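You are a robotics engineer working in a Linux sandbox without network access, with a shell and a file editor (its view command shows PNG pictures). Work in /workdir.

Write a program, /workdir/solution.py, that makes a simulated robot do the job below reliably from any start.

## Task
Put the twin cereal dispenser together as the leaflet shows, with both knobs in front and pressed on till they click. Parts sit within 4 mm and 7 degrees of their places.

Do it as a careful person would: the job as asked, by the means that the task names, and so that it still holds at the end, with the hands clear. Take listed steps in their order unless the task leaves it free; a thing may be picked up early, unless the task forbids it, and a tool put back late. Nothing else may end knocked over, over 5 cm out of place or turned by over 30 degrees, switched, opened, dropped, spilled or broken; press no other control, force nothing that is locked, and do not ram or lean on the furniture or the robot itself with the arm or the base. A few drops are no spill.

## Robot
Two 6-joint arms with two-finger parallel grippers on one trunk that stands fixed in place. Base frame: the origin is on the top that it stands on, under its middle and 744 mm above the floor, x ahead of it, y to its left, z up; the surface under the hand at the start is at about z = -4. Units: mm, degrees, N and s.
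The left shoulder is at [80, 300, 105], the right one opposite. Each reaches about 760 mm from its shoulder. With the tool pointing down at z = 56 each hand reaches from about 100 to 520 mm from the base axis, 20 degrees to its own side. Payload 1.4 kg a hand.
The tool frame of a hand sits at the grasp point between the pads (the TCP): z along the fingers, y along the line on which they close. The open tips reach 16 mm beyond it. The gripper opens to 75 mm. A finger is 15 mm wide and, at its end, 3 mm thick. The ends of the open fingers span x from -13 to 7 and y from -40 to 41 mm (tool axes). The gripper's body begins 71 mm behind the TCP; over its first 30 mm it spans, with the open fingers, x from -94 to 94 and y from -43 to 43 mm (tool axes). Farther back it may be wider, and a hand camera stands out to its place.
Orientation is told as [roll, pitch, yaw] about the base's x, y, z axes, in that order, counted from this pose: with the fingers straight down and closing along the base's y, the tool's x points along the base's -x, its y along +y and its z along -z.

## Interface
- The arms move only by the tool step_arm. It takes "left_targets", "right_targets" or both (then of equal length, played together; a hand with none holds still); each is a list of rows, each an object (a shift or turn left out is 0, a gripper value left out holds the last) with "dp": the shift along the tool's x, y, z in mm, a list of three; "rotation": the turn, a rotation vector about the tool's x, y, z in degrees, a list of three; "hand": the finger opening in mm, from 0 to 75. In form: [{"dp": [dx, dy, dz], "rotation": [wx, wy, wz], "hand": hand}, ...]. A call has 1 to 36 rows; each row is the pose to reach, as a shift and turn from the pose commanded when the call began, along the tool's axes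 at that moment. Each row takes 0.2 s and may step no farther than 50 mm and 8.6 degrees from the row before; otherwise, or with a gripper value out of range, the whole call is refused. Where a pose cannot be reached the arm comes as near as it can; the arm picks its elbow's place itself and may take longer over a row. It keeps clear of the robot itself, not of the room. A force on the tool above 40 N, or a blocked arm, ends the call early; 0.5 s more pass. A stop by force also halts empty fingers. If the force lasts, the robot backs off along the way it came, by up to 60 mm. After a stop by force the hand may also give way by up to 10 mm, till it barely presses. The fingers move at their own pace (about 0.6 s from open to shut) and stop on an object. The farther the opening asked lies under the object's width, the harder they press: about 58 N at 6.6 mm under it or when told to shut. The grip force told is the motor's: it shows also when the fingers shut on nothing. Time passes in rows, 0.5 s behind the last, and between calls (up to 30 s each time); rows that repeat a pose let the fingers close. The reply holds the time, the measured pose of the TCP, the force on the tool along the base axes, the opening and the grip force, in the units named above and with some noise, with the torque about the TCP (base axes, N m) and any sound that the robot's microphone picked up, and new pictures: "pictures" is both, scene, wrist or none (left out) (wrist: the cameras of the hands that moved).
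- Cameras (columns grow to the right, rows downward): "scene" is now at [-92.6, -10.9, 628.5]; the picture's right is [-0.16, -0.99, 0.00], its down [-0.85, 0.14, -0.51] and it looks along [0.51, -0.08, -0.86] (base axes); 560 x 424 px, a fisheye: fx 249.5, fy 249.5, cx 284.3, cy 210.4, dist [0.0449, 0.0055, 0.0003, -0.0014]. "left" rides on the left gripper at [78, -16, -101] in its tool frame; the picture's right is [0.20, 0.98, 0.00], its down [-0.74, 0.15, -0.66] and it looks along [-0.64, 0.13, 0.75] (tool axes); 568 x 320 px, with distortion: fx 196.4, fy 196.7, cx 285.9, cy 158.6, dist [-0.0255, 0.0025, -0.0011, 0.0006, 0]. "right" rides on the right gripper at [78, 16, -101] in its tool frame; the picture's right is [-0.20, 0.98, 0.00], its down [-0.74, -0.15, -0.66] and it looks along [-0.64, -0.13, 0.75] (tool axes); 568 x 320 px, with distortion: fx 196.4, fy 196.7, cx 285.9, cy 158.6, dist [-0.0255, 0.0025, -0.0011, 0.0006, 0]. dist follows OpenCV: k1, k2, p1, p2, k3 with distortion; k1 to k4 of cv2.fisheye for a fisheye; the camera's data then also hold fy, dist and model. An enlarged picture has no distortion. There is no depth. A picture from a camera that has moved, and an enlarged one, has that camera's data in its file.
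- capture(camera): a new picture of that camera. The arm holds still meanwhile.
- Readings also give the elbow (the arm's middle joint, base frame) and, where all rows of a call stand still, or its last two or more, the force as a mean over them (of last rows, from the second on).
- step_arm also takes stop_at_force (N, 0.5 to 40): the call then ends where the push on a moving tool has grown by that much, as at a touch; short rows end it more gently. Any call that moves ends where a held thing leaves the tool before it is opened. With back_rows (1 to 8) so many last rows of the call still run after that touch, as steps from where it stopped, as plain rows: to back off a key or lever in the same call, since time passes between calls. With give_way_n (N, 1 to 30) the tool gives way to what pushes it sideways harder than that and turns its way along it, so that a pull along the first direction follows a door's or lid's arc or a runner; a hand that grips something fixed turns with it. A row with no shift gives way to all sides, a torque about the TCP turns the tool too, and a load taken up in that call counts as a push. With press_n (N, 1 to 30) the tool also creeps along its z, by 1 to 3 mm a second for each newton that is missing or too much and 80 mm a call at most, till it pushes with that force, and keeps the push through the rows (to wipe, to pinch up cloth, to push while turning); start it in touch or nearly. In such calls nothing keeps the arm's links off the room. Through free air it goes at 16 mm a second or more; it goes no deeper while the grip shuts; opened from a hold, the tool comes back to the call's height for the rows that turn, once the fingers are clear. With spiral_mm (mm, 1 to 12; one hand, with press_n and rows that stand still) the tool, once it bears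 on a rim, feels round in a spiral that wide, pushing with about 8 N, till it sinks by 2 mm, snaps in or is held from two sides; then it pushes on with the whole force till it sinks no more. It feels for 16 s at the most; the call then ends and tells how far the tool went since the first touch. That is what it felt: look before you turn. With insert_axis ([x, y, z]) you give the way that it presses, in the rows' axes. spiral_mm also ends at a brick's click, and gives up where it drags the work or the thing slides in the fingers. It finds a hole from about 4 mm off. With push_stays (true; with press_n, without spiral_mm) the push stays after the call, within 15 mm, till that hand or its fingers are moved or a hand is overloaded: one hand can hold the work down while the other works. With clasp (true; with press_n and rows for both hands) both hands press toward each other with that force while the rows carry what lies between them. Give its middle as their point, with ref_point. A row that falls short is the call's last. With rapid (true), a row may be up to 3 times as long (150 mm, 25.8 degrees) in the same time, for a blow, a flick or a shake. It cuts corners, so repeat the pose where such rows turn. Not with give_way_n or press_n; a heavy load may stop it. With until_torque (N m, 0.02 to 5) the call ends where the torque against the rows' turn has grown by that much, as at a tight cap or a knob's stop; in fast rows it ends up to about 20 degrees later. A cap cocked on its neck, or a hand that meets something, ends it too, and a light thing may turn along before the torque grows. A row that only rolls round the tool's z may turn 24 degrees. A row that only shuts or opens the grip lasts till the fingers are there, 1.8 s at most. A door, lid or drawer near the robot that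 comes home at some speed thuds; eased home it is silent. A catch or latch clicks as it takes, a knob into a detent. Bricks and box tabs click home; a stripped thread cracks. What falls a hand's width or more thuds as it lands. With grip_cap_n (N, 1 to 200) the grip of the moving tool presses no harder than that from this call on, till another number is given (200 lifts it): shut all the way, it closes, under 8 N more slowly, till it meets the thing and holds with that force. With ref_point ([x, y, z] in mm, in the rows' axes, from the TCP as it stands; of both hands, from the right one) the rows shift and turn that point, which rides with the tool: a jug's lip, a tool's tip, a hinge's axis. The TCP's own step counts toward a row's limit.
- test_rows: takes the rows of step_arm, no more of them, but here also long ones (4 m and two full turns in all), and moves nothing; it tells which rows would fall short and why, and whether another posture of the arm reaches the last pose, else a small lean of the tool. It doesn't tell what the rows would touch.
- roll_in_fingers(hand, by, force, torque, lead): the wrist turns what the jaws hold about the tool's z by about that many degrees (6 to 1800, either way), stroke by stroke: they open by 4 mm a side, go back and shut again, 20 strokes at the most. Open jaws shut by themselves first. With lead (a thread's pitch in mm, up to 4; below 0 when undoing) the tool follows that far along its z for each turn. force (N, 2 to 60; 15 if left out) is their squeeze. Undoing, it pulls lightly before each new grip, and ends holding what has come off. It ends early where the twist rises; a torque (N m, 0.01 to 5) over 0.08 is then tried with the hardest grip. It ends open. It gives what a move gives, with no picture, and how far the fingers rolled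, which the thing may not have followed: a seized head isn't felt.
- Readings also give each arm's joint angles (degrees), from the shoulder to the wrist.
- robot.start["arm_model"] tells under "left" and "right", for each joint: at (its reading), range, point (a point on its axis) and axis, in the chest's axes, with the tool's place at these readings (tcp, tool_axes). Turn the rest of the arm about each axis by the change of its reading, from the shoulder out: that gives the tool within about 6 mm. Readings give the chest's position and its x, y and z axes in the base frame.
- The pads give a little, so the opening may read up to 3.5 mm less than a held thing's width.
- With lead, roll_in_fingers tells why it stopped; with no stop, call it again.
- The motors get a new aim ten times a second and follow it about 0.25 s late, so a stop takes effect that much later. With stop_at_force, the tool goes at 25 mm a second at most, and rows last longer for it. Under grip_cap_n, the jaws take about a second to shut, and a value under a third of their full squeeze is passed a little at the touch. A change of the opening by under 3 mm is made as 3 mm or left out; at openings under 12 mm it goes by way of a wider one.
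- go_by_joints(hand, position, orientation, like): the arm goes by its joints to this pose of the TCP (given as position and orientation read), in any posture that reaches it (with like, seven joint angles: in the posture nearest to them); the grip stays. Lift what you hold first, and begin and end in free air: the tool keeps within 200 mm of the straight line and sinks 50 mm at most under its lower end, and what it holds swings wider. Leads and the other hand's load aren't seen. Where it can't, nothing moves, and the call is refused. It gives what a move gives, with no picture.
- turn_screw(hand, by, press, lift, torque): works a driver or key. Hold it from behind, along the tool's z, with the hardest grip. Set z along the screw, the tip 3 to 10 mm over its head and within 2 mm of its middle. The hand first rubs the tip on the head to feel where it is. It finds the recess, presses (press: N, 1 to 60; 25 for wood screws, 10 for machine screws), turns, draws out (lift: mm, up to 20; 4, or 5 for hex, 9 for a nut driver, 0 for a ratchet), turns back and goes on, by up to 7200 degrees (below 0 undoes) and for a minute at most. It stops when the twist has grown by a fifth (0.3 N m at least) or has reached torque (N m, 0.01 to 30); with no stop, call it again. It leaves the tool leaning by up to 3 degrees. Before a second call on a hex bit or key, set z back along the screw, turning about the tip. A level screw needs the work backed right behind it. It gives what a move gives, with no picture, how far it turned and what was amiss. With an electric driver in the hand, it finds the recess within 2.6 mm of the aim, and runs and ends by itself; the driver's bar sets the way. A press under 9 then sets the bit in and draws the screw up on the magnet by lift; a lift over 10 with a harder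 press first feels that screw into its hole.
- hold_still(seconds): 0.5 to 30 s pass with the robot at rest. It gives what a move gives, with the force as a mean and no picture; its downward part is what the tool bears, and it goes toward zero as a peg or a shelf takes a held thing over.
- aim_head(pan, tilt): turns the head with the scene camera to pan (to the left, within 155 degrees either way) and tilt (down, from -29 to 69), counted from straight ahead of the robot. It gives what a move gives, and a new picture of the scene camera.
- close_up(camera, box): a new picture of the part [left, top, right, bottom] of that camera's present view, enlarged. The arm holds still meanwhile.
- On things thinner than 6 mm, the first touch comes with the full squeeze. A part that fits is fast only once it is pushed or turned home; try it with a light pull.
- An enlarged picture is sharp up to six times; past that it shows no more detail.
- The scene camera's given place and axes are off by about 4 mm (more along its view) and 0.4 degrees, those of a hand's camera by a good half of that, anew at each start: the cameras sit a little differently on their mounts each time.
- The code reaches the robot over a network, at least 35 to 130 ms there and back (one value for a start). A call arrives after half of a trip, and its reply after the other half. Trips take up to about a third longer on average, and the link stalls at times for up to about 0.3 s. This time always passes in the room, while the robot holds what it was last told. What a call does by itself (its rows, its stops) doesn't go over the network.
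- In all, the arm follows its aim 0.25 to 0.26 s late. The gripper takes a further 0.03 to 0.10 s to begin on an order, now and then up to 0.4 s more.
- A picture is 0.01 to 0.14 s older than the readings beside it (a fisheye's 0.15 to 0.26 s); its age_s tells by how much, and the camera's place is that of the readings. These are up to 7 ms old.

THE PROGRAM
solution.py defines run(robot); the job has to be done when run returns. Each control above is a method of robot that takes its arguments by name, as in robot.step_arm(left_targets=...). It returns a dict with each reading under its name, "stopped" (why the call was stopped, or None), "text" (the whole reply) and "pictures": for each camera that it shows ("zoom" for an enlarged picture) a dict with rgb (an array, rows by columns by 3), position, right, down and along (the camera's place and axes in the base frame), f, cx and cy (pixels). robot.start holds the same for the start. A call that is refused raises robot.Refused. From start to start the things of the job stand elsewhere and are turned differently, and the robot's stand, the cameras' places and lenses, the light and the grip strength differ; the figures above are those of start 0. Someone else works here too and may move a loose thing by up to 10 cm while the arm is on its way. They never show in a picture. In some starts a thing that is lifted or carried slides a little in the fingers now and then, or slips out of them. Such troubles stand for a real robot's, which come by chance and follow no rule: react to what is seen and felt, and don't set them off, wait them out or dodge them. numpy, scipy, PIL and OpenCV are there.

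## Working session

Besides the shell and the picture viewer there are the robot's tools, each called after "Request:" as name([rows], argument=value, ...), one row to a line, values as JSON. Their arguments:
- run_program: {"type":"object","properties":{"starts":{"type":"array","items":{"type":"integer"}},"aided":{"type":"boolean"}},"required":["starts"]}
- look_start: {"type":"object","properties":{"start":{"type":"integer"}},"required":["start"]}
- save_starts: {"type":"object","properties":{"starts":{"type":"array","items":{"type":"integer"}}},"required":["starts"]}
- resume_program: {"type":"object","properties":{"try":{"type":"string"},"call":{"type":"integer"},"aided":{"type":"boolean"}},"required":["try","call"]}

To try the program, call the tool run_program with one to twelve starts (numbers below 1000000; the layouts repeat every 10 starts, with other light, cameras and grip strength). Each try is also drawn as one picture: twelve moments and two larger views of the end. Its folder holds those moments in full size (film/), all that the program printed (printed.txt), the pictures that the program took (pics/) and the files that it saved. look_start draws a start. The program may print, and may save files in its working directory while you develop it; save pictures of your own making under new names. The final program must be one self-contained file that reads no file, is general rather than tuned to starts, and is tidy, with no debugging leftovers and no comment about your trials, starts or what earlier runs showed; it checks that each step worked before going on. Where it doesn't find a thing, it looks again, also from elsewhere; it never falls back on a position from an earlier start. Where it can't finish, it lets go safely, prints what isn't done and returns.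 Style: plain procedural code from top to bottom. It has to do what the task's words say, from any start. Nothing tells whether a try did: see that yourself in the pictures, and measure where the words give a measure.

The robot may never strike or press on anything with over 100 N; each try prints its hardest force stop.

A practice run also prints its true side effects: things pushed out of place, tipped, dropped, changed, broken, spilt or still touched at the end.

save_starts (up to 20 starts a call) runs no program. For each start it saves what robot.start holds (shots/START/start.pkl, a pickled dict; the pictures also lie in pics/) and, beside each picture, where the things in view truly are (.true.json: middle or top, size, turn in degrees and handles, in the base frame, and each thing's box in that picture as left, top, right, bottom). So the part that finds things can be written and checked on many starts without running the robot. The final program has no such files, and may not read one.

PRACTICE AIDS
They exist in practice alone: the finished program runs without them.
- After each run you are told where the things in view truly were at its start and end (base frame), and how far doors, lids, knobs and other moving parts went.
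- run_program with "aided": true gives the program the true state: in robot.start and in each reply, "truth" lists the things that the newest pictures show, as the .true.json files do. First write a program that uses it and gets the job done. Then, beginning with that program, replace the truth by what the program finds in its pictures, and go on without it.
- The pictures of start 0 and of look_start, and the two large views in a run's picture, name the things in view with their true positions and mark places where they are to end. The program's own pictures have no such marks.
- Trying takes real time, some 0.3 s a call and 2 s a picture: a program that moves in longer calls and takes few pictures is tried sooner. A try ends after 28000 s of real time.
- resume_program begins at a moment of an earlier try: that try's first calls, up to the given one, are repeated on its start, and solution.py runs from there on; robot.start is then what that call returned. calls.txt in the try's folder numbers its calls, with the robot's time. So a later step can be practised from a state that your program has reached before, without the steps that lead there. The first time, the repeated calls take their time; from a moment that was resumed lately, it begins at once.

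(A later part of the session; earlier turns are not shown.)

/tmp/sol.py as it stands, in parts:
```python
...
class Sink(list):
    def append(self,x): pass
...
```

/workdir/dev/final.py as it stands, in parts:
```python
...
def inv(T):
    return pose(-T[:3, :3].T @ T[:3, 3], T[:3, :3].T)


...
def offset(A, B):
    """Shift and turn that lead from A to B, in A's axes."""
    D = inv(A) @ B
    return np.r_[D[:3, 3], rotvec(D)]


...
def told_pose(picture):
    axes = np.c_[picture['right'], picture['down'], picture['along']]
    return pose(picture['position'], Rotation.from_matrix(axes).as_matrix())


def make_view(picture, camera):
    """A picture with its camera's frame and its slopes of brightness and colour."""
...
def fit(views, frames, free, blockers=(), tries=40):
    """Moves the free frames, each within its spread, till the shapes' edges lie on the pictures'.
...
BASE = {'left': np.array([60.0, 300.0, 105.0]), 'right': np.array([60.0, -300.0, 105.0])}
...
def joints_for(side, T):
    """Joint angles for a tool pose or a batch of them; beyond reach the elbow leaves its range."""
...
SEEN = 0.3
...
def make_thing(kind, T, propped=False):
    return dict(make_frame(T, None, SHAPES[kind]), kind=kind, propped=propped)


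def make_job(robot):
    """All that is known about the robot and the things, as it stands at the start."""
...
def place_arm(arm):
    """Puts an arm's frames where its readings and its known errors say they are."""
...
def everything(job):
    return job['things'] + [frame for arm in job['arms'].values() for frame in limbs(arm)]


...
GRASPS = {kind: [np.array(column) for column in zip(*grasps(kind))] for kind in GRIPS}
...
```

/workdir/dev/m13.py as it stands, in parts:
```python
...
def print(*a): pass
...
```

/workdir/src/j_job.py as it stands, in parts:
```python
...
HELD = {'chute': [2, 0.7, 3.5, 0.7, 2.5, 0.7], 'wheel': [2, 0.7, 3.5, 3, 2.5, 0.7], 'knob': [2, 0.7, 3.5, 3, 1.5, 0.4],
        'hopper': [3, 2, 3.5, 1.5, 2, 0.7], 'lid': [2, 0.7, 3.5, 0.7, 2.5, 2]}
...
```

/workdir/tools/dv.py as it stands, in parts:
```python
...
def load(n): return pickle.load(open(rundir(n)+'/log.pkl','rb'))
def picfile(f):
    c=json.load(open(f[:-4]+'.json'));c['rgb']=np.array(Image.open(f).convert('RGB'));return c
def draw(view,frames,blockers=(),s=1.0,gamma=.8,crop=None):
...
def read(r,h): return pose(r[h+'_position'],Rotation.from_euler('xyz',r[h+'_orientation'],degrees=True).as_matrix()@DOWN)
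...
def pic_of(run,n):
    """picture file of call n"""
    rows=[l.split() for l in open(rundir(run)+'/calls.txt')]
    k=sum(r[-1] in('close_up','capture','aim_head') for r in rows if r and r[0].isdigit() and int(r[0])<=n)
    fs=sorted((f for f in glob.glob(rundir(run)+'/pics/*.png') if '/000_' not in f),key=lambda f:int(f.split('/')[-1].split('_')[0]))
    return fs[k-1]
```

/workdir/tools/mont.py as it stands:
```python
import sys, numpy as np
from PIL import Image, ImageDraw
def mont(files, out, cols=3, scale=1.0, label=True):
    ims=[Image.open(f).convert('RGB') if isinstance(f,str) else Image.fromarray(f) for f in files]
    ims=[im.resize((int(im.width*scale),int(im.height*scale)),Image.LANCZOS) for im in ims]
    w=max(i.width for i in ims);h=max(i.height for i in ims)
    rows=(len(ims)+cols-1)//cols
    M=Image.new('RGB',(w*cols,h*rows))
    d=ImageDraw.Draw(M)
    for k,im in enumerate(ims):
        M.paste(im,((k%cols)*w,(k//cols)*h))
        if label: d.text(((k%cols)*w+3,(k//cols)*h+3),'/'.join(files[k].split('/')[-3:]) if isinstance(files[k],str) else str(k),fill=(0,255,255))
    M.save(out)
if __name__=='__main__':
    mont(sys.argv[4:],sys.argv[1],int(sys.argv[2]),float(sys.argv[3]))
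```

View /workdir/runs/051_start902/film.png

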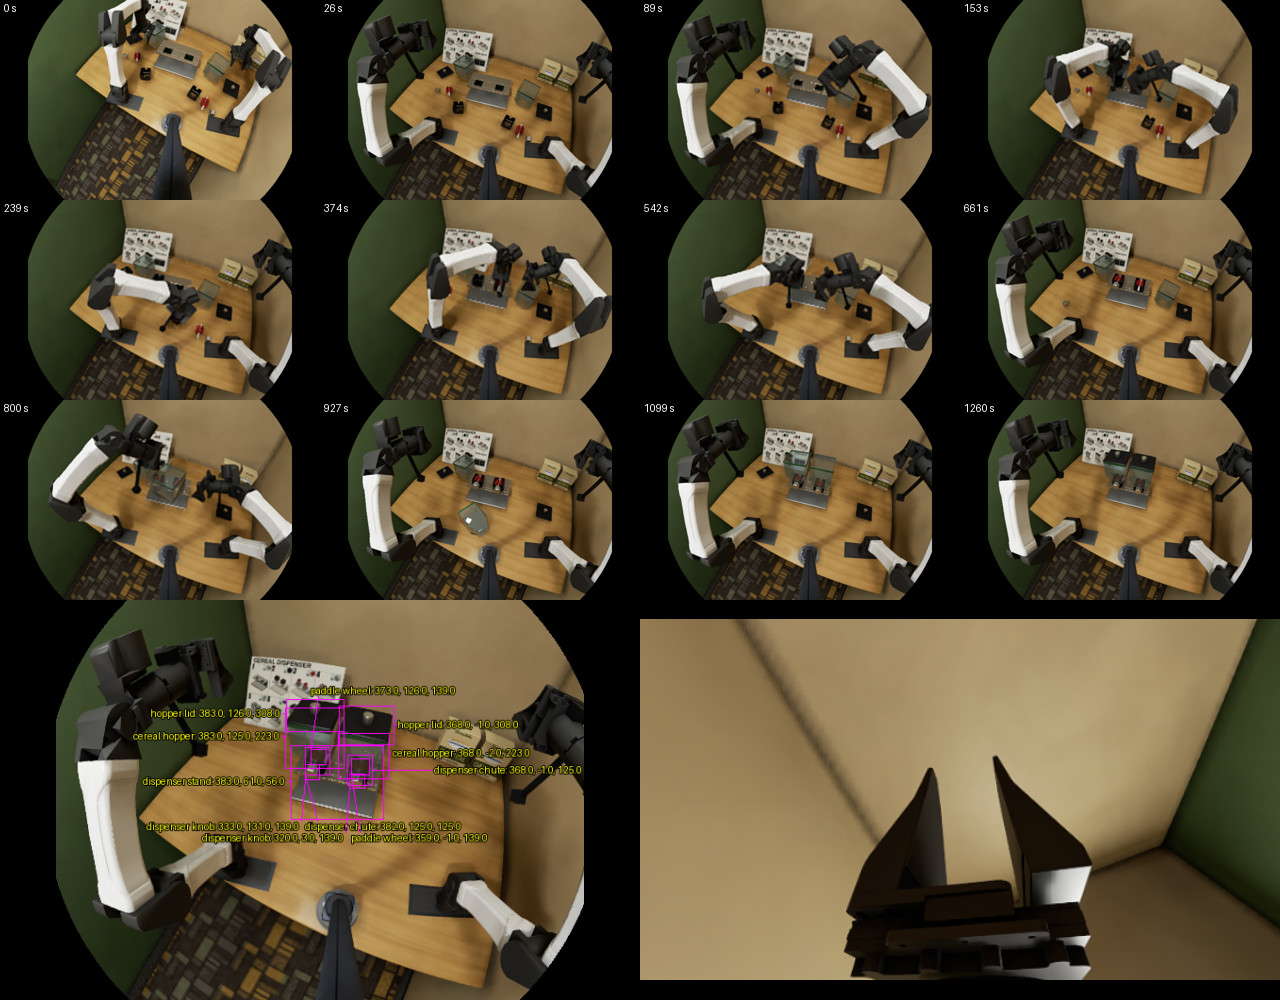

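```bash
cd /workdir && awk '$2>660 && $2<935 {printf "%s:%s:%s ", $1,int($2),substr($4,1,4)}' runs/051_start902/calls.txt | fold -w 220; echo; cat dev/p1.py; cat src/i_move.py
```

```text
598:660:step 599:660:clos 600:660:clos 601:660:clos 602:660:clos 603:660:clos 604:661:clos 605:661:test 606:661:test 607:661:capt 608:667:step 609:667:clos 610:667:capt 611:670:step 612:673:step 613:673:clos 614:676:step
 615:676:clos 616:678:step 617:680:step 618:680:clos 619:687:step 620:693:step 621:700:step 622:700:clos 623:700:clos 624:700:clos 625:703:step 626:703:clos 627:703:clos 628:703:clos 629:706:step 630:708:step 631:708:cap
t 632:708:clos 633:708:clos 634:712:step 635:712:capt 636:712:clos 637:712:clos 638:715:step 639:716:step 640:717:step 641:718:step 642:719:step 643:720:step 644:722:step 645:724:step 646:724:capt 647:724:clos 648:724:cl
os 649:726:step 650:727:step 651:728:step 652:729:step 653:730:step 654:730:capt 655:730:clos 656:730:clos 657:732:step 658:733:step 659:736:step 660:736:clos 661:736:clos 662:736:clos 663:745:step 664:749:step 665:754:s
tep 666:754:clos 667:754:clos 668:754:clos 669:754:clos 670:754:clos 671:755:capt 672:759:step 673:764:step 674:764:capt 675:766:step 676:769:step 677:769:capt 678:772:step 679:772:capt 680:773:step 681:775:step 682:775:
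capt 683:780:step 684:786:step 685:786:capt 686:786:clos 687:786:clos 688:791:hold 689:791:clos 690:791:test 691:791:test 692:791:test 693:791:test 694:791:test 695:792:test 696:792:test 697:792:test 698:792:test 699:792
:test 700:792:test 701:792:test 702:792:test 703:792:test 704:792:test 705:792:test 706:792:test 707:792:test 708:792:test 709:793:test 710:793:test 711:793:test 712:793:test 713:793:test 714:793:test 715:800:step 716:80
5:step 717:805:capt 718:807:step 719:810:step 720:812:step 721:815:step 722:818:step 723:820:step 724:823:step 725:825:step 726:827:step 727:827:step 728:830:hold 729:830:clos 730:830:test 731:830:test 732:830:test 733:8
30:test 734:831:test 735:831:test 736:831:test 737:831:test 738:831:test 739:831:test 740:831:test 741:831:test 742:831:test 743:831:test 744:831:test 745:831:test 746:831:test 747:831:test 748:831:test 749:832:test 750:
832:test 751:832:test 752:832:test 753:832:test 754:832:test 755:832:test 756:832:test 757:841:step 758:841:step 759:844:hold 760:844:clos 761:844:test 762:844:test 763:844:test 764:844:test 765:844:test 766:844:test 767
:845:test 768:845:test 769:845:test 770:845:test 771:845:test 772:845:test 773:845:test 774:845:test 775:845:test 776:845:test 777:845:test 778:846:test 779:846:test 780:846:test 781:846:test 782:846:test 783:846:test 78
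4:846:test 785:846:test 786:846:test 787:846:test 788:846:test 789:846:test 790:846:test 791:853:step 792:854:step 793:856:hold 794:856:clos 795:857:test 796:857:test 797:857:test 798:857:test 799:857:test 800:857:test 8
01:857:test 802:857:test 803:857:test 804:857:test 805:858:test 806:858:test 807:858:test 808:858:test 809:858:test 810:858:test 811:858:test 812:858:test 813:858:test 814:858:test 815:858:test 816:858:test 817:858:test 
818:858:test 819:859:test 820:859:test 821:868:step 822:868:step 823:871:hold 824:872:step 825:873:step 826:875:hold 827:876:step 828:877:step 829:879:hold 830:880:step 831:883:step 832:888:step 833:889:go_b 834:894:step
 835:894:clos 836:894:clos 837:894:clos 838:894:clos 839:895:capt 840:895:clos 841:895:clos 842:895:clos 843:895:clos 844:895:clos 845:895:clos 846:918:clos 847:926:test 848:927:capt 849:933:step 850:933:capt 
exec(open('tools/dv.py').read())
run=tuple(int(x) for x in sys.argv[1].split(','))
ns=[int(x) for x in sys.argv[4:]]
ims=[]
for n in ns:
    im=Image.open(pic_of(run,n)).convert('RGB');s=float(sys.argv[3])*min(568/im.width,400/im.height)
    a=np.array(im.resize((int(im.width*s),int(im.height*s)),Image.LANCZOS));a=(255*(a/255)**.75).astype(np.uint8)
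    cv2.putText(a,str(n),(20,16),0,.5,(0,255,0));ims.append(a)
mont(ims,'v/a.png',int(sys.argv[2]),label=False)

# ---------------------------------------------------------------- moving

# How many degrees each joint trails its command, and how many N m bend it by a radian.
FRICTION = np.array([0.28, 0.7, 0.75, 0.58, 0.38, 0.3])
STIFFNESS = np.array([80.0, 80, 80, 10, 10, 10])
LEEWAY = ((0, 0, 0), (-5, 5, 0), (-5, -5, 0), (-16, 0, 0), (0, 16, 0), (0, -16, 0))


def rows_for(arm, commands):
    changes = [offset(forward(arm['side'], arm['command']), T) for T in forward(arm['side'], commands)]
    return [{'dp': change[:3].tolist(), 'rotation': change[3:].tolist()} for change in changes]


def short_rows(reply):
    """Numbers of the rows that, as a reply tells, fall short."""
    listed = re.search(r'row ([\d, ]+) \(row', reply['text'])
    return [int(number) for number in listed[1].split(',')] if listed else []


def refusals(job, arm, postures):
    """How many poses on and next to the ways from the first posture to the others lie too near the robot's body."""
    postures = np.vstack([postures, (postures[0] + postures[1:]) / 2])
    tools = forward(arm['side'], motor_angles(arm, postures) + arm['sag'])
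    if transformed(tools, arm['hand']['shape']['corners'])[..., 0].min() > 180:
        return 0
    goals = joints_for(arm['side'], np.array([pose(shift) @ T for T in tools for shift in LEEWAY]))
    commands = np.vstack([np.linspace(arm['command'], goals[0], 7)[1:], goals])
    try:
        reply = call(job, 'test_rows', **{arm['side'] + '_targets': rows_for(arm, commands)})
    except job['robot'].Refused:
        return len(goals)
    return sum(row > 6 for row in short_rows(reply))


def shy_away(job, arm):
    """Takes a hand a little away from the robot's body, next to which it cannot move freely."""
    T = arm['hand']['T']
    way = min((np.array([T[0, 3] - 60, T[1, 3] - y, 40]) for y in (-300, 0, 300)), key=norm)
    call(job, 'step_arm', **{arm['side'] + '_targets': [{'dp': (15 * way @ T[:3, :3] / norm(way)).tolist()}]})


def play(job, arm, commands, gap=None, most_lag=np.inf):
    """Sends the motors through these angles; eases off and gives up where they lag behind by more than so much."""
    side, commands = arm['side'], steps_along([arm['command'], *np.clip(commands, *LIMITS.T)], 3.2)
    for chunk in np.array_split(commands, 1 + len(commands) // 32):
        rows = rows_for(arm, chunk)
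        if gap is not None:
            rows[0]['hand'] = float(min(gap, 75))
        reply = call(job, 'step_arm', **{side + '_targets': rows})
        if "meet the robot's body" in reply['text']:
            shy_away(job, arm)
        if reply['stopped'] or short_rows(reply):
            arm.update(command=arm['angles'], adrift=True)
            raise Setback(f"the {side} arm stopped: {reply['stopped'] or 'out of reach'}")
        arm['command'] = chunk[-1]
        if abs(arm['command'] - arm['angles']).max() > most_lag:
            if arm['adrift']:
                anchor(job, arm, arm['angles'])
            play(job, arm, [arm['angles']])
            arm['sag'] = np.zeros(6)
            raise Setback(f'something is in the way of the {side} arm')


def follow(job, arm, postures, gap=None):
    """Moves through postures, leading each joint by its friction and its sag."""
    angles = motor_angles(arm, np.array(postures))
    commands, way = [], np.zeros(6)
    for before, after in zip([arm['angles'], *angles], angles):
        way = np.where(abs(after - before) > 1e-6, np.sign(after - before), way)
        commands.append(after + arm['sag'] + way * FRICTION)
    play(job, arm, commands, gap, 8)


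def anchor(job, arm, command):
    """Makes the commanded pose known again, which it is not at the start and after a stop."""
    T = forward(arm['side'], command)
    orientation = Rotation.from_matrix(T[:3, :3] @ DOWN).as_euler('xyz', degrees=True)
    call(job, 'go_by_joints', hand=arm['side'], position=T[:3, 3].tolist(), orientation=orientation.tolist())
    arm.update(command=command, adrift=False)


def travel(job, arm, goal, gap=None):
    """Takes an arm through free air to a posture, by a short and low way if it carries something."""
    routes = [find_route(job, arm, goal) for _ in range(1 if arm['load'] is None else 8)]
    routes = [route for route in routes if route is not None]
    if not routes:
        raise Setback(f"there is no free way for the {arm['side']} arm")
    follow(job, arm, min(routes, key=lambda route: effort(job, arm, route)), gap)
    if arm['adrift']:
        anchor(job, arm, arm['command'])
    arm['sag'] += 0.7 * np.clip(goal - arm['posture'], -3, 3)


def park(job, arm):
    """Takes an arm up and out of the head's view of the table."""
    goal = joints_for(arm['side'], tool_pose([280, BASE[arm['side']][1], 440], 0, 82))
    if norm(goal - arm['posture']) > 8:
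        travel(job, arm, goal)


def park_both(job):
    for arm in sorted(job['arms'].values(), key=lambda arm: job['dice'].random()):
        park(job, arm)


def straight(arm, start, goal, size):
    """Postures along a straight way of the tool, both ends included, as far as it is within reach."""
    change = offset(start, goal)
    count = 1 + int(max(norm(change[:3]) / size, norm(change[3:]) / 2))
    postures = joints_for(arm['side'], np.array([moved(start, change * k / count) for k in range(count + 1)]))
    postures = postures[motor_room(arm, postures) > -2]
    if len(postures) < 2:
        raise Setback(f"the {arm['side']} arm does not reach far enough")
    return postures


def glide(job, arm, start, goal, tolerance):
    """Runs up to the goal, each joint always the same way, till the readings say that it is there."""
    postures = straight(arm, start, goal, 3.5)
    way = postures[-1] - postures[0]
    run_up = np.copysign(np.maximum(abs(way), 0.5), way + 0.05)
    postures -= np.linspace(1, 0, len(postures))[:, None] * (run_up - way)
    line = (goal - start)[:3, 3]
    point = np.zeros(3) if arm['load'] is None else arm['load']['T'][:3, 3]
    for attempt in range(8):
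        follow(job, arm, [postures[0], *postures])
        arm['sag'] += (0.5 if attempt else 0.9) * np.clip(postures[-1] - arm['posture'], -1.5, 1.5)
        miss = (apply(goal, point) - apply(arm['hand']['T'], point)) / (1 + attempt / 8)
        if norm(np.cross(miss, line)) < tolerance * norm(line) and norm(miss) < max(tolerance, 1.3):
            return
    if norm(miss) > 8:
        raise Setback(f"the {arm['side']} hand does not get to its goal")


def go_on(job, arm, shift, size=2.0):
    """Shifts the tool from where it is, keeping the lead that the motors have now."""
    angles = motor_angles(arm, straight(arm, arm['hand']['T'], pose(shift) @ arm['hand']['T'], size))
    play(job, arm, angles[1:] + arm['command'] - angles[0])


def creep(job, arm, goal, point):
    """Takes the tool to a goal close by, leading each motor ever more till this point of the tool is there."""
    angles = motor_angles(arm, straight(arm, arm['hand']['T'], goal, 5)[-1])
    for _ in range(7):
        if norm((apply(goal, point) - apply(arm['hand']['T'], point))[:2]) > 0.7:
            play(job, arm, [arm['command'] + 0.8 * (angles - arm['angles'])] * 2)


def lead_for_force(arm, point, force):
    """How far the motors have to be led so that this point of the tool pushes with this force."""
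    links = link_poses(arm['side'], arm['posture'])
    return np.degrees(np.cross(joint_axes(links), point - links[:6, :3, 3]) @ force / 1000 / STIFFNESS)


def move_to(job, arm, goal, size=5.0):
    follow(job, arm, straight(arm, arm['hand']['T'], goal, size)[1:])


def set_gap(job, arm, gap):
    play(job, arm, [arm['command']] * 2, gap)


def watch(job, arm, target, distances, rises, squint=0):
    """Takes a hand's camera where it sees the target, so far off and so steeply, and otherwise than the others do.

    The camera may look past the target by up to the squint.
    """
    side, best = arm['side'], (-np.inf, None)
    mount = job['cameras'][side]['camera']['T'][:3, 3]
    eyes = np.array([where(job['cameras'][name]['camera'])[:3, 3] for name in ('scene', OTHER[side])])
    others, cloud = job['things'] + limbs(job['arms'][OTHER[side]]), box(*[(-25, 0, 25)] * 3)
    for _ in range(120):
        aside, distance, rise = job['dice'].uniform(*np.transpose([(-45, 45), distances, rises]))
        heading = bearing(target - BASE[side]) + aside
        sight = (rot([0, 0, heading]) @ rot([0, rise, 0]))[:, 0]
        eye = target - distance * sight
        heading += job['dice'].uniform(-squint, squint)
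        posture = joints_for(side, tool_pose(eye, heading + 0.4 * mount[1], 64 - rise) @ pose(-mount))
        at_ease = joint_room(posture) > 10 and abs(posture[4]) < 60 and abs(posture[0] - heading) < 80
        if at_ease and clearances(job, arm, posture, 75).min() > 30:
            links = link_poses(side, posture)[[0, 1, 2, 3, 6, 6]]
            own = [make_frame(T, None, limb['shape']) for limb, T in zip(limbs(arm), links)]
            covered = np.any([hidden(frame, target - 70 * sight + cloud, eye, 0) for frame in others], axis=0).mean()
            in_the_way = np.any([hidden(frame, target + 2 * cloud, eyes[0], 10) for frame in own], axis=0).mean()
            crosswise = norm(np.cross(sight, target - eyes), axis=1) / norm(target - eyes, axis=1)
            merit = 0.5 * crosswise.sum() - covered - in_the_way - distance / 1000 - abs(posture[4]) / 600
            best = max(best, (merit, posture), key=lambda option: option[0])
    if best[1] is None or find_route(job, arm, best[1]) is None:
        return False
    travel(job, arm, best[1], 75)
    return True
```

```bash
cd /workdir && python3 dev/p1.py 51,902 4 0.75 671 674 677 679 682 685 686 687 689 717 729 760 794 835 839
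```

```text
(no output)
```

View /workdir/v/a.png

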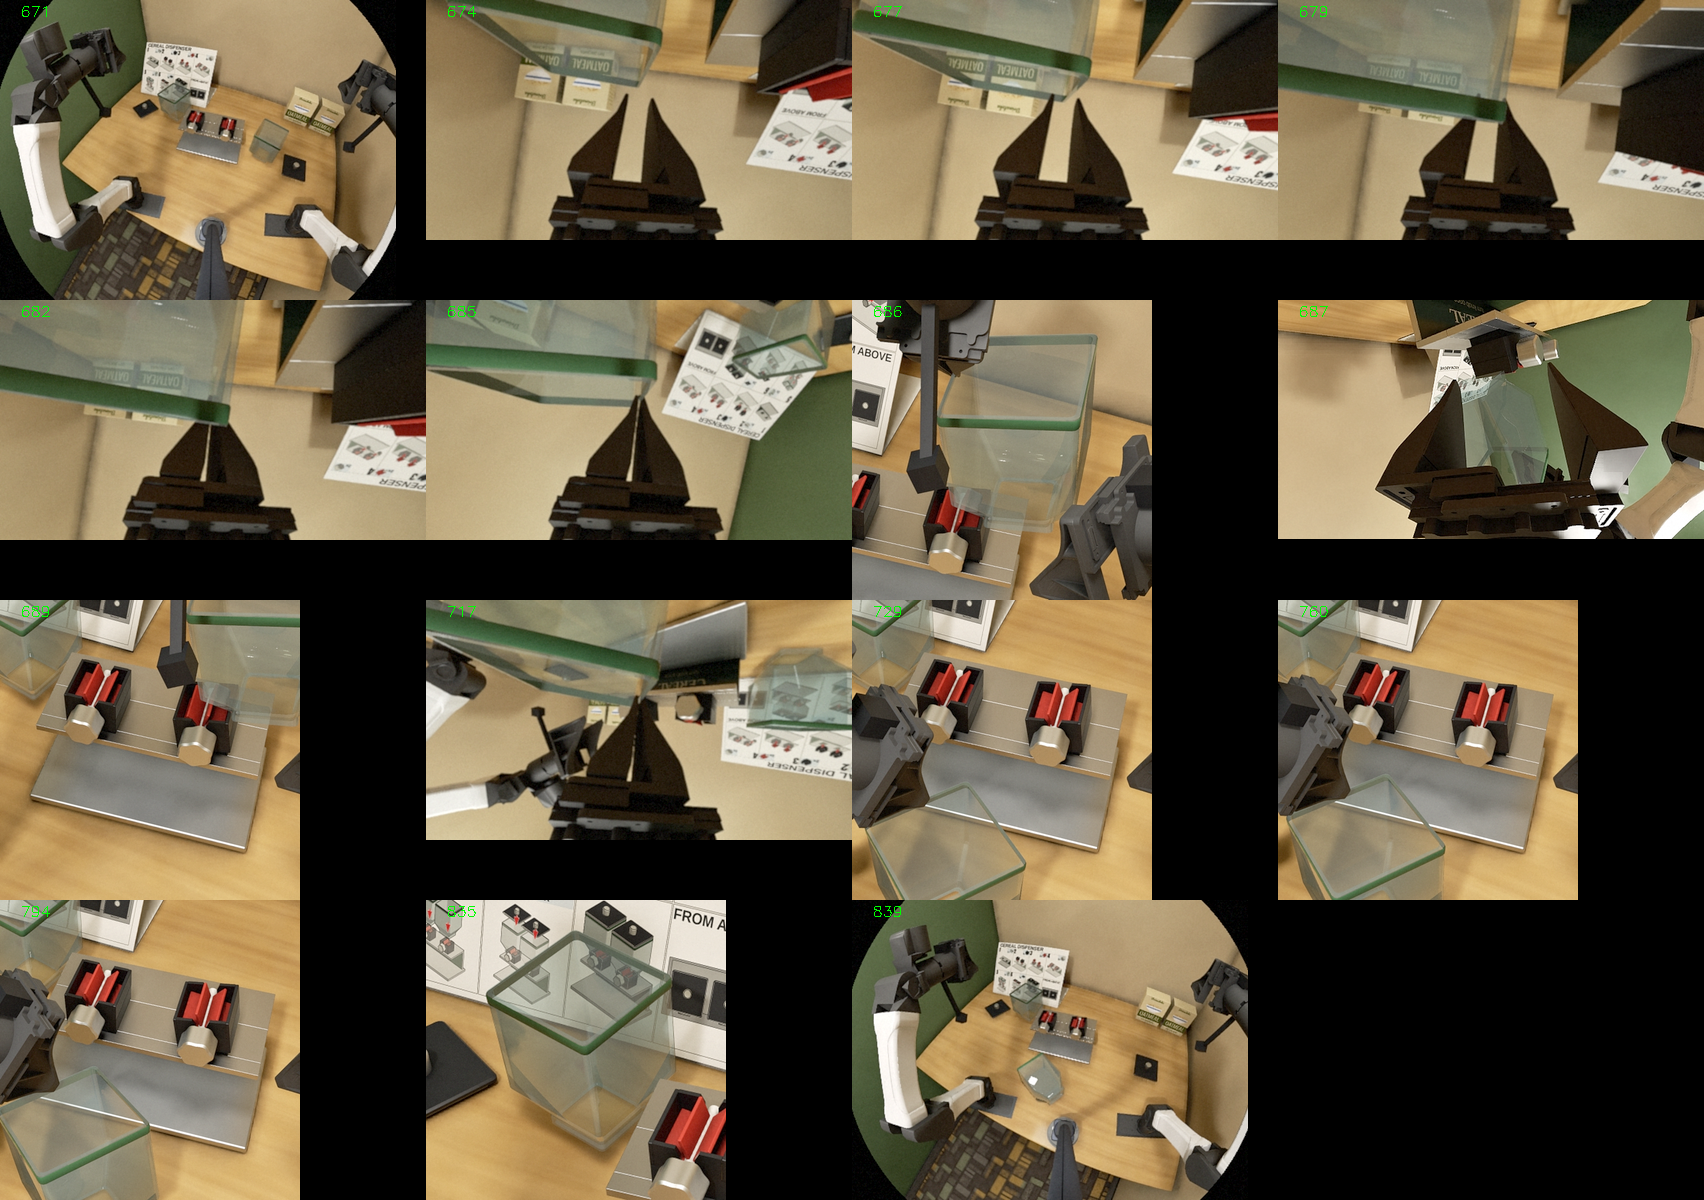

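```bash
cd /workdir && sed -n '/^def place_arm/,$p' src/f_robot.py; sed -n '/^def fit(/,/^def /p' src/d_fit.py; cat runs/051_start902/pics/$(ls runs/051_start902/pics | grep json | sed -n 20p)
```

```text
def place_arm(arm):
    """Puts an arm's frames where its readings and its known errors say they are."""
    arm['hand']['T'] = true_pose(arm['side'], arm['errors'], arm['angles'])
    arm['posture'] = joints_for(arm['side'], arm['hand']['T'])
    for finger, sign in zip(arm['fingers'], (1, -1)):
        finger['T'] = pose([0, sign * arm['gap'] / 2, 0])
    for link, T in zip(arm['links'], link_poses(arm['side'], arm['posture'])):
        link['T'] = T


def take_readings(job, reply):
    for side, arm in job['arms'].items():
        if side + '_position' in reply:
            turn = Rotation.from_euler('xyz', reply[side + '_orientation'], degrees=True).as_matrix() @ DOWN
            arm.update(angles=joints_for(side, pose(reply[side + '_position'], turn)),
                       gap=reply[side + '_finger_gap'], force=np.array(reply[side + '_wrist_force']))
            place_arm(arm)


def call(job, control, **arguments):
    reply = getattr(job['robot'], control)(**arguments)
    take_readings(job, reply)
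    job['heard'] += str(reply.get('heard', ''))
    return reply


def limbs(arm):
    return arm['links'] + [arm['hand']] + arm['fingers']


def everything(job):
    return job['things'] + [frame for arm in job['arms'].values() for frame in limbs(arm)]


def middle(frame):
    return apply(where(frame), frame['shape']['surface'].mean(0))


def extent(frame, margin):
    """Corners of a box round a frame's shape, in the world."""
    corners = frame['shape']['corners']
    return apply(where(frame), box(*zip(corners.min(0) - margin, corners.max(0) + margin)))


def take_view(job, name, points=None):
    """A new picture of a camera, enlarged round the points where these are given and in view."""
    wide = job['cameras'][name]
    if points is not None:
        pixels = np.clip(project(wide, points), 0, wide['size'])
        if np.ptp(pixels, axis=0).min() > 12 and np.ptp(pixels, axis=0).max() < 280:
            reply = call(job, 'close_up', camera=name, box=np.r_[pixels.min(0), pixels.max(0)].tolist())
            return make_view(reply['pictures']['zoom'], wide['camera'])
    return make_view(call(job, 'capture', camera=name)['pictures'][name], wide['camera'])


def hand_spread(arm):
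    """How far the hand may be from where the arm's errors, as known so far, put it."""
    way = min(1.0, 0.03 + norm(arm['angles'] - arm['looked_at']) / 25)
    arm.update(doubt=arm['doubt'] + way * np.diag(ERROR_DRIFT ** 2), looked_at=arm['angles'])
    nudged = [true_pose(arm['side'], arm['errors'] + 0.01 * unit, arm['angles']) for unit in np.eye(len(ERROR_SPREAD))]
    arm['rates'] = np.array([offset(arm['hand']['T'], T) * 100 for T in nudged]).T
    return np.linalg.cholesky(arm['rates'] @ arm['doubt'] @ arm['rates'].T)


def learn_errors(arm, covariance):
    """A Kalman step that takes the hand's pose as seen over into the arm's errors."""
    expected = arm['rates'] @ arm['doubt'] @ arm['rates'].T
    gain = arm['doubt'] @ arm['rates'].T @ np.linalg.inv(expected)
    for _ in range(3):
        arm['errors'] += gain @ offset(true_pose(arm['side'], arm['errors'], arm['angles']), arm['hand']['T'])
    arm['doubt'] -= gain @ (expected - covariance) @ gain.T


def measure(job, views, subjects, tries=90, enough=SEEN, slack=0):
    """Fits the subjects, each (thing, spread), and the hands that took the views, with so much more drift.

    Tells whether the first subject was seen; if it was not, nothing is changed.
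    """
    arms = [arm for arm in job['arms'].values() if any(view['camera']['parent'] is arm['hand'] for view in views)]
    for arm in arms:
        arm['doubt'] += slack * np.diag(ERROR_DRIFT ** 2)
    free = [(arm['hand'], hand_spread(arm)) for arm in arms] + subjects
    before = [frame['T'] for frame, _ in free]
    things = [subjects[0][0]] + [thing for thing in job['things'] if thing is not subjects[0][0]]
    found, covariances = fit(views, things, free, everything(job), tries)
    if found[0] < enough:
        for (frame, _), T in zip(free, before):
            frame['T'] = T
        for arm in arms:
            arm['doubt'] -= slack * np.diag(ERROR_DRIFT ** 2)
        return False
    for arm, covariance in zip(arms, covariances):
        learn_errors(arm, covariance)
        place_arm(arm)
    return True
def fit(views, frames, free, blockers=(), tries=40):
    """Moves the free frames, each within its spread, till the shapes' edges lie on the pictures'.

    Gives the share of each shape's visible edges that were found, and each free frame's covariance.
    """
    free = [(frame, np.diag(spread) if np.ndim(spread) == 1 else spread) for frame, spread in free]
    origins = [frame['T'] for frame, _ in free]
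    here = np.zeros(6 * len(free))
    for width, count in ((2.5, tries), (0.6, tries // 3), (0.0, 0)) if tries else ((0.0, 0),):
        edges = gather_edges(views, frames, free, blockers, width)
        if not edges:
            return np.zeros(len(frames)), [spread @ spread.T for _, spread in free]
        guesses = here + 0.4 * width * np.random.default_rng(count).normal(size=(count + 1, len(here)))
        guesses[0] = here
        blur = 0.2 * width * np.median(norm(edges[0], axis=1))
        here, match, stiffness = settle_on_edges(edges, here, guesses, blur)
        for (frame, spread), origin, change in zip(free, origins, here.reshape(-1, 6)):
            frame['T'] = moved(origin, spread @ change)
    weight, index = edges[3:]
    found = np.bincount(index, weight * match, len(frames)) / (np.bincount(index, weight, len(frames)) + 0.5)
    left = np.linalg.inv(stiffness).reshape(len(free), 6, len(free), 6)
    return found, [spread @ left[k, :, k] @ spread.T for k, (_, spread) in enumerate(free)]
{"position": [-88.3, 12.7, 633.6], "right": [0.175, -0.9846, 0.0], "down": [-0.8063, -0.1434, -0.5738], "along": [0.565, 0.1004, -0.819], "f": 2089.1, "cx": 880.9, "cy": 430.9, "age_s": 0.24}
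```

```bash
cd /workdir && cat dev/wrap.py dev/m0.py dev/m14.py tools/mk.sh; grep -h "Trying again\|Looking again\|Not done" runs/0{3,4,5}*/printed.txt | sed 's/row [0-9]*//; s/left\|right/X/g' | sort | uniq -c | sort -rn | head -30
```

```text
# ======== DEV
def wrapped(a,p=360.): return (a+p/2)%p-p/2
import pickle,time,traceback,base64,os
np.set_printoptions(precision=2,suppress=True,linewidth=200)
DEV=dict(n=0,t=0,log=[],notes=[],fits=[],ck={},truth=None)
def note(*a):
    DEV['notes'].append('%d %.0fs '%(DEV['n'],DEV['t'])+' '.join('%.2f'%x if isinstance(x,float) else str(x) for x in a))
_call=call
def call(job,control,**k):
    DEV['n']+=1;r=_call(job,control,**k);DEV['t']=r.get('time',DEV['t']);DEV['job']=job
    for p in r.get('pictures',{}).values(): p['n']=DEV['n']
    DEV['log'].append((DEV['n'],control,k,{a:b for a,b in r.items() if a!='pictures'},{h:dict(command=a['command'],angles=a['angles'],sag=a['sag'].copy(),errors=a['errors'].copy()) for h,a in job['arms'].items()}))
    extra={a:b for a,b in r.items() if 'sound' in a or 'heard' in a}
    if r['stopped'] or extra: note('REPLY',control,r['stopped'],extra)
    return r
def snap(job):
    ev=everything(job);ix=lambda f:next((i for i,g in enumerate(ev) if g is f),None)
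    return dict(things=[{**{k:v for k,v in t.items() if k not in('shape','view','parent','seat')},'parent':ix(t['parent'])} for t in job['things']],
        arms={h:{k:(ix(v) if k=='load' else np.copy(v) if isinstance(v,np.ndarray) else v) for k,v in a.items() if k not in('hand','fingers','links')} for h,a in job['arms'].items()},
        cams={n:v['camera']['T'] for n,v in job['cameras'].items()},fix=[(where(f['parent']) if f['parent'] else f['T'],f['shape']['bodies']) for f in job['fixtures']])
def restore(job,s):
    job['things']=[dict({'propped':False,'likeness':.6,**t},shape=SHAPES[t['kind']]) for t in s['things']];ev=everything(job)
    for t in job['things']: t['parent']=None if t['parent'] is None else ev[t['parent']]
    job['stand']=next((t for t in job['things'] if t['kind']=='stand'),job['stand'])
    for h,a in job['arms'].items():
        a.update({k:np.copy(v) if isinstance(v,np.ndarray) else v for k,v in s['arms'][h].items()});a['load']=None if a['load'] is None else ev[a['load']];place_arm(a)
    for n,T in s['cams'].items(): job['cameras'][n]['camera']['T']=T
    job['fixtures']=[make_frame(np.eye(4),make_frame(T),make_shape(b,200)) for T,b in s['fix']];job['walls']=job['fixtures'][3:]
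def checkpoint(job,name): DEV['ck'][DEV['n']]=snap(job);note('CHECKPOINT',name)
def packview(job,v):
    return dict({k:v[k] for k in('f','fy','cx','cy','dist','model','n') if k in v},cam=next(n for n,c in job['cameras'].items() if c['camera'] is v['camera']),jpg=cv2.imencode('.jpg',np.asarray(v['rgb']),[1,96])[1])
_measure=measure
def measure(job,views,subjects,*a,**k):
    s0=snap(job);H={h:x['hand']['T'] for h,x in job['arms'].items()};T0=subjects[0][0]['T']
    ok=_measure(job,views,subjects,*a,**k)
    DEV['fits'].append(dict(n=DEV['n'],views=[packview(job,v) for v in views],before=s0,after=snap(job),subjects=[(next((i for i,t in enumerate(job['things']) if t is f),None),sp) for f,sp in subjects],ok=ok))
    note('  measure',subjects[0][0]['kind'],ok,float(DEV['found'][0]),'d',offset(T0,subjects[0][0]['T']).round(1),*[(h[0]+str(offset(H[h],x['hand']['T']).round(1))) for h,x in job['arms'].items() if x['hand']['T'] is not H[h]])
    return ok
_fit=fit
def fit(views,frames,free,*a,**k):
    T0=free[0][0]['T'];r=_fit(views,frames,free,*a,**k);DEV['found']=r[0]
    if free[0][0]['shape'] is None: note('  camfit',r[0],offset(T0,free[0][0]['T']))
    return r
_check_closely=check_closely
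def check_closely(job,name,thing,*a):
    t0=time.process_time();m=middle(thing);r=_check_closely(job,name,thing,*a);k=r['kind']
    ch=1-looks_as_before(job,k,apply(r['T'],r['shape']['surface'])).mean() if k in job['unchanged'] else -1.
    note('  closely',name,k,'from',m.round(),'to',middle(r).round(),r['T'][2,:3].round(1),'prop' if r['propped'] else 'flat',float(r['likeness']),float(r['share']),'chg',float(ch),'%.0fs'%(time.process_time()-t0))
    return r
_glide=glide
def glide(job,arm,start,goal,tol):
    n=DEV['n'];_glide(job,arm,start,goal,tol);note('  glide',DEV['n']-n,(arm['hand']['T']-goal)[:3,3],'sag',arm['sag'])
_set_gap=set_gap
def set_gap(job,arm,gap,*a,**k):
    _set_gap(job,arm,gap,*a,**k);note('  gap',gap,arm['gap'])
def vs_truth(job):
    for t in job['robot'].start.get('truth',[])[:11]:
        n=t['name'].split()[-1]
        if n not in RESTS: continue
        G=pose(t['centre'][:2]+[RESTS[n][0][2,3]],[0,0,t['yaw']+90])@pose([9.4 if n=='wheel' else 0,0,0])
        e=min((offset(G,where(x)) for x in job['things'] if x['kind']==n),key=lambda e:norm(e[:3]),default=None)
        if e is None or norm(e[:3])>14 or abs(wrapped(e[5],period(n,RESTS[n][0])))>6: note('WRONG',n,t['centre'],e)
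def run(robot):
    t0=time.time()
    try: dev_run(robot)
    except Exception: note('EXC',traceback.format_exc()[-900:])
    finally:
        note('real %.0f cpu %.0f'%(time.time()-t0,time.process_time()))
        open('notes.txt','w').write('\n'.join(DEV['notes'])+'\n')
        pickle.dump(dict(start=DEV.get('start',robot.start),**{k:DEV[k] for k in('log','fits','ck')}),open('log.pkl','wb'))
        print('\n'.join(l for l in DEV['notes'] if any(w in l for w in('EXC','WRONG')))[-700:])
import types
def resume(robot):
    st=robot.start;robot_=types.SimpleNamespace(start=dict(st,pictures={n:dict(p,rgb=np.zeros(p['size']+(3,),np.uint8)) for n,p in CAMS.items()}))
    DEV['start']=robot_.start;job=make_job(robot_);job['robot']=robot;restore(job,STATE);take_readings(job,st);return job
def dev_run(robot): final_run(robot)
import collections
DEV['log']=collections.deque(maxlen=1);DEV['fits']=collections.deque(maxlen=1)
def dev_run(robot):
    job=make_job(robot);get_ready(job)
    for kind in('chute','wheel','knob'): assemble(job,kind)
    park_both(job);note('DONE')
    tr=call(job,'capture',camera='scene')['truth'];st=next(t for t in tr if 'stand' in t['name']);G=inv(pose(st['centre'],[0,0,st['yaw']+90]))
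    for k,x in(('chute',-8),('wheel',-17.3),('knob',-57.2)):
        P=[(apply(G,t['centre']),wrapped(t['yaw']-st['yaw'],90.)) for t in tr if t['name'].endswith(k)]
        note('END',k,[[round(float(v),1) for v in(p[0]-x,p[1]-np.sign(p[1])*64,p[2],a)] for p,a in P])
#!/bin/bash
# mk.sh main.py [rundir call]
cd /workdir; cat src/*.py > /tmp/sol.py
grep -q '^def run(' /tmp/sol.py && echo "final_run=run" >> /tmp/sol.py
cat dev/wrap.py >> /tmp/sol.py
if [ -n "$2" ]; then python3 -c "
import pickle,base64
L=pickle.load(open('runs/$2/log.pkl','rb'))
print('STATE,CAMS=pickle.loads(base64.b64decode(%r))'%base64.b64encode(pickle.dumps((L['ck'][$3],{n:dict(p,rgb=None,size=p['rgb'].shape[:2]) for n,p in L['start']['pictures'].items()}))))" >> /tmp/sol.py; fi
cat $1 >> /tmp/sol.py; python3 -c "exec(open('/tmp/sol.py').read())" && cp /tmp/sol.py solution.py
     67 Trying again: a hopper lies so that no hand can take it.
     33 Trying again: the X arm stopped: stopped in  (X hand): the held thing X the tool; the commanded pose is now the measured one.
     29 Trying again: the X arm stopped: dev drop.
     28 Trying again: a hopper is not where it was.
     21 Trying again: something is in the way of the X arm.
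     21 Trying again: a hopper lay so that no hand could take it.
     16 Trying again: a knob is not where it was.
     15 Trying again: a chute is not where it was.
     12 Trying again: the X arm stopped: out of reach.
     10 Trying again: the fingers did not get hold of the hopper.
      9 Trying again: a knob lay so that no hand could take it.
      7 Trying again: a chute lay so that no hand could take it.
      5 Trying again: there is no free way for the X arm.
      5 Looking again: the stand is not where it was.
      3 Trying again: a lid is not where it was.
      2 Trying again: the hopper is not to be seen at its seat.
      2 Trying again: the dispenser is not where it was.
      1 Trying again: the knob is not to be seen in the hand.
      1 Trying again: the knob does not go in.
      1 Trying again: the hopper does not go in.
      1 Trying again: the fingers did not get hold of the chute.
      1 Trying again: the X arm stopped: stopped in  (X hand): the arm was blocked (forearm on something outside); the commanded pose is now the measured one.
      1 Trying again: the X arm does not reach far enough.
      1 Not done: the lids, as a lid could not be seated.
      1 Not done: the hoppers, lids, as no loose hopper is to be found.
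      1 Not done: the hoppers, lids, as a hopper could not be seated.
      1 Not done: the chutes, wheels, knobs, hoppers, lids, as no loose chute is to be found.
```

Request:
save_starts(starts=[902])

```text
shots/902: start.pkl, pics/000_scene.true.json, pics/000_right.true.json, pics/000_left.true.json
```

```bash
cd /workdir && cat > dev/t47.py <<'E'
exec(open('tools/dv.py').read())
start=pickle.load(open('shots/902/start.pkl','rb'));job=make_job(types.SimpleNamespace(start=start));run=(51,902)
def view(n,cam):
    p=picfile(pic_of(run,n))
    if cam in BASE:
        arm=job['arms'][cam];arm['angles']=joints_for(cam,told_pose(p)@inv(job['cameras'][cam]['camera']['T']));place_arm(arm)
    return make_view(p,job['cameras'][cam]['camera'])
arm=job['arms']['left'];arm['gap']=3.;v=view(682,'left')
lean=np.degrees(np.arccos(-arm['hand']['T'][2,2]));print('lean',lean,SEEN)
th=make_thing('hopper',np.eye(4));th['parent']=arm['hand'];job['things']=[th];res=[]
for k,g in enumerate(GRASPS['hopper'][0][:64]):
    if abs(np.degrees(np.arccos(-g[2,2]))-lean)<6:
        th['T']=inv(g);f,_=fit([v],[th],[(th,HELD['hopper'])],everything(job),90);res.append((f[0],k,th['T']))
f,k,T0=max(res,key=lambda r:r[0]);print(f,k,offset(inv(GRASPS['hopper'][0][k]),T0))
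th['T']=T0;ims=[draw(v,[th],everything(job))]
for n in (685,717):
  v=view(n,'left')
  for doubt,tries in ((1,90),(2.5,90),(4,90),(4,300),(6,300)):
    th['T']=T0;f,_=fit([v],[th],[(th,doubt*np.array(HELD['hopper']))],everything(job),tries);print(n,doubt,tries,f,offset(T0,th['T']))
    if doubt!=1: ims.append(draw(v,[th],everything(job)))
mont(ims,'v/a.png',3)
E
python3 dev/t47.py
```

```text
lean 45.33318441215536 0.3
0.6905362880783177 58 [-1.74 -2.02  2.30  0.55 -2.42  0.67]
685 1 90 [ 0.40] [ 2.33 -0.35 -6.42  1.46 -2.16  0.39]
685 2.5 90 [ 0.50] [ 16.40   3.34 -16.38  -7.80  -2.25  -0.03]
685 4 90 [ 0.74] [  4.25 -20.58 -12.65  -7.74   3.34  -1.18]
685 4 300 [ 0.47] [ 2.03 -9.22 -9.69 -7.99  2.66 -1.37]
685 6 300 [ 0.52] [ 19.24  -7.75 -34.85  -7.44  17.38   0.75]
717 1 90 [ 0.26] [ 2.22 -1.08 -7.20  0.23 -3.11  0.34]
717 2.5 90 [ 0.40] [  0.48  -1.29 -15.86   0.52   4.47   1.09]
717 4 90 [ 0.45] [ -7.06   0.26 -15.63   0.96   3.36   3.37]
717 4 300 [ 0.24] [  8.72  -4.33 -24.88  -0.59   1.84  -3.81]
717 6 300 [ 0.41] [ 19.01  -5.59 -22.54   0.01  -1.89  -4.42]
```

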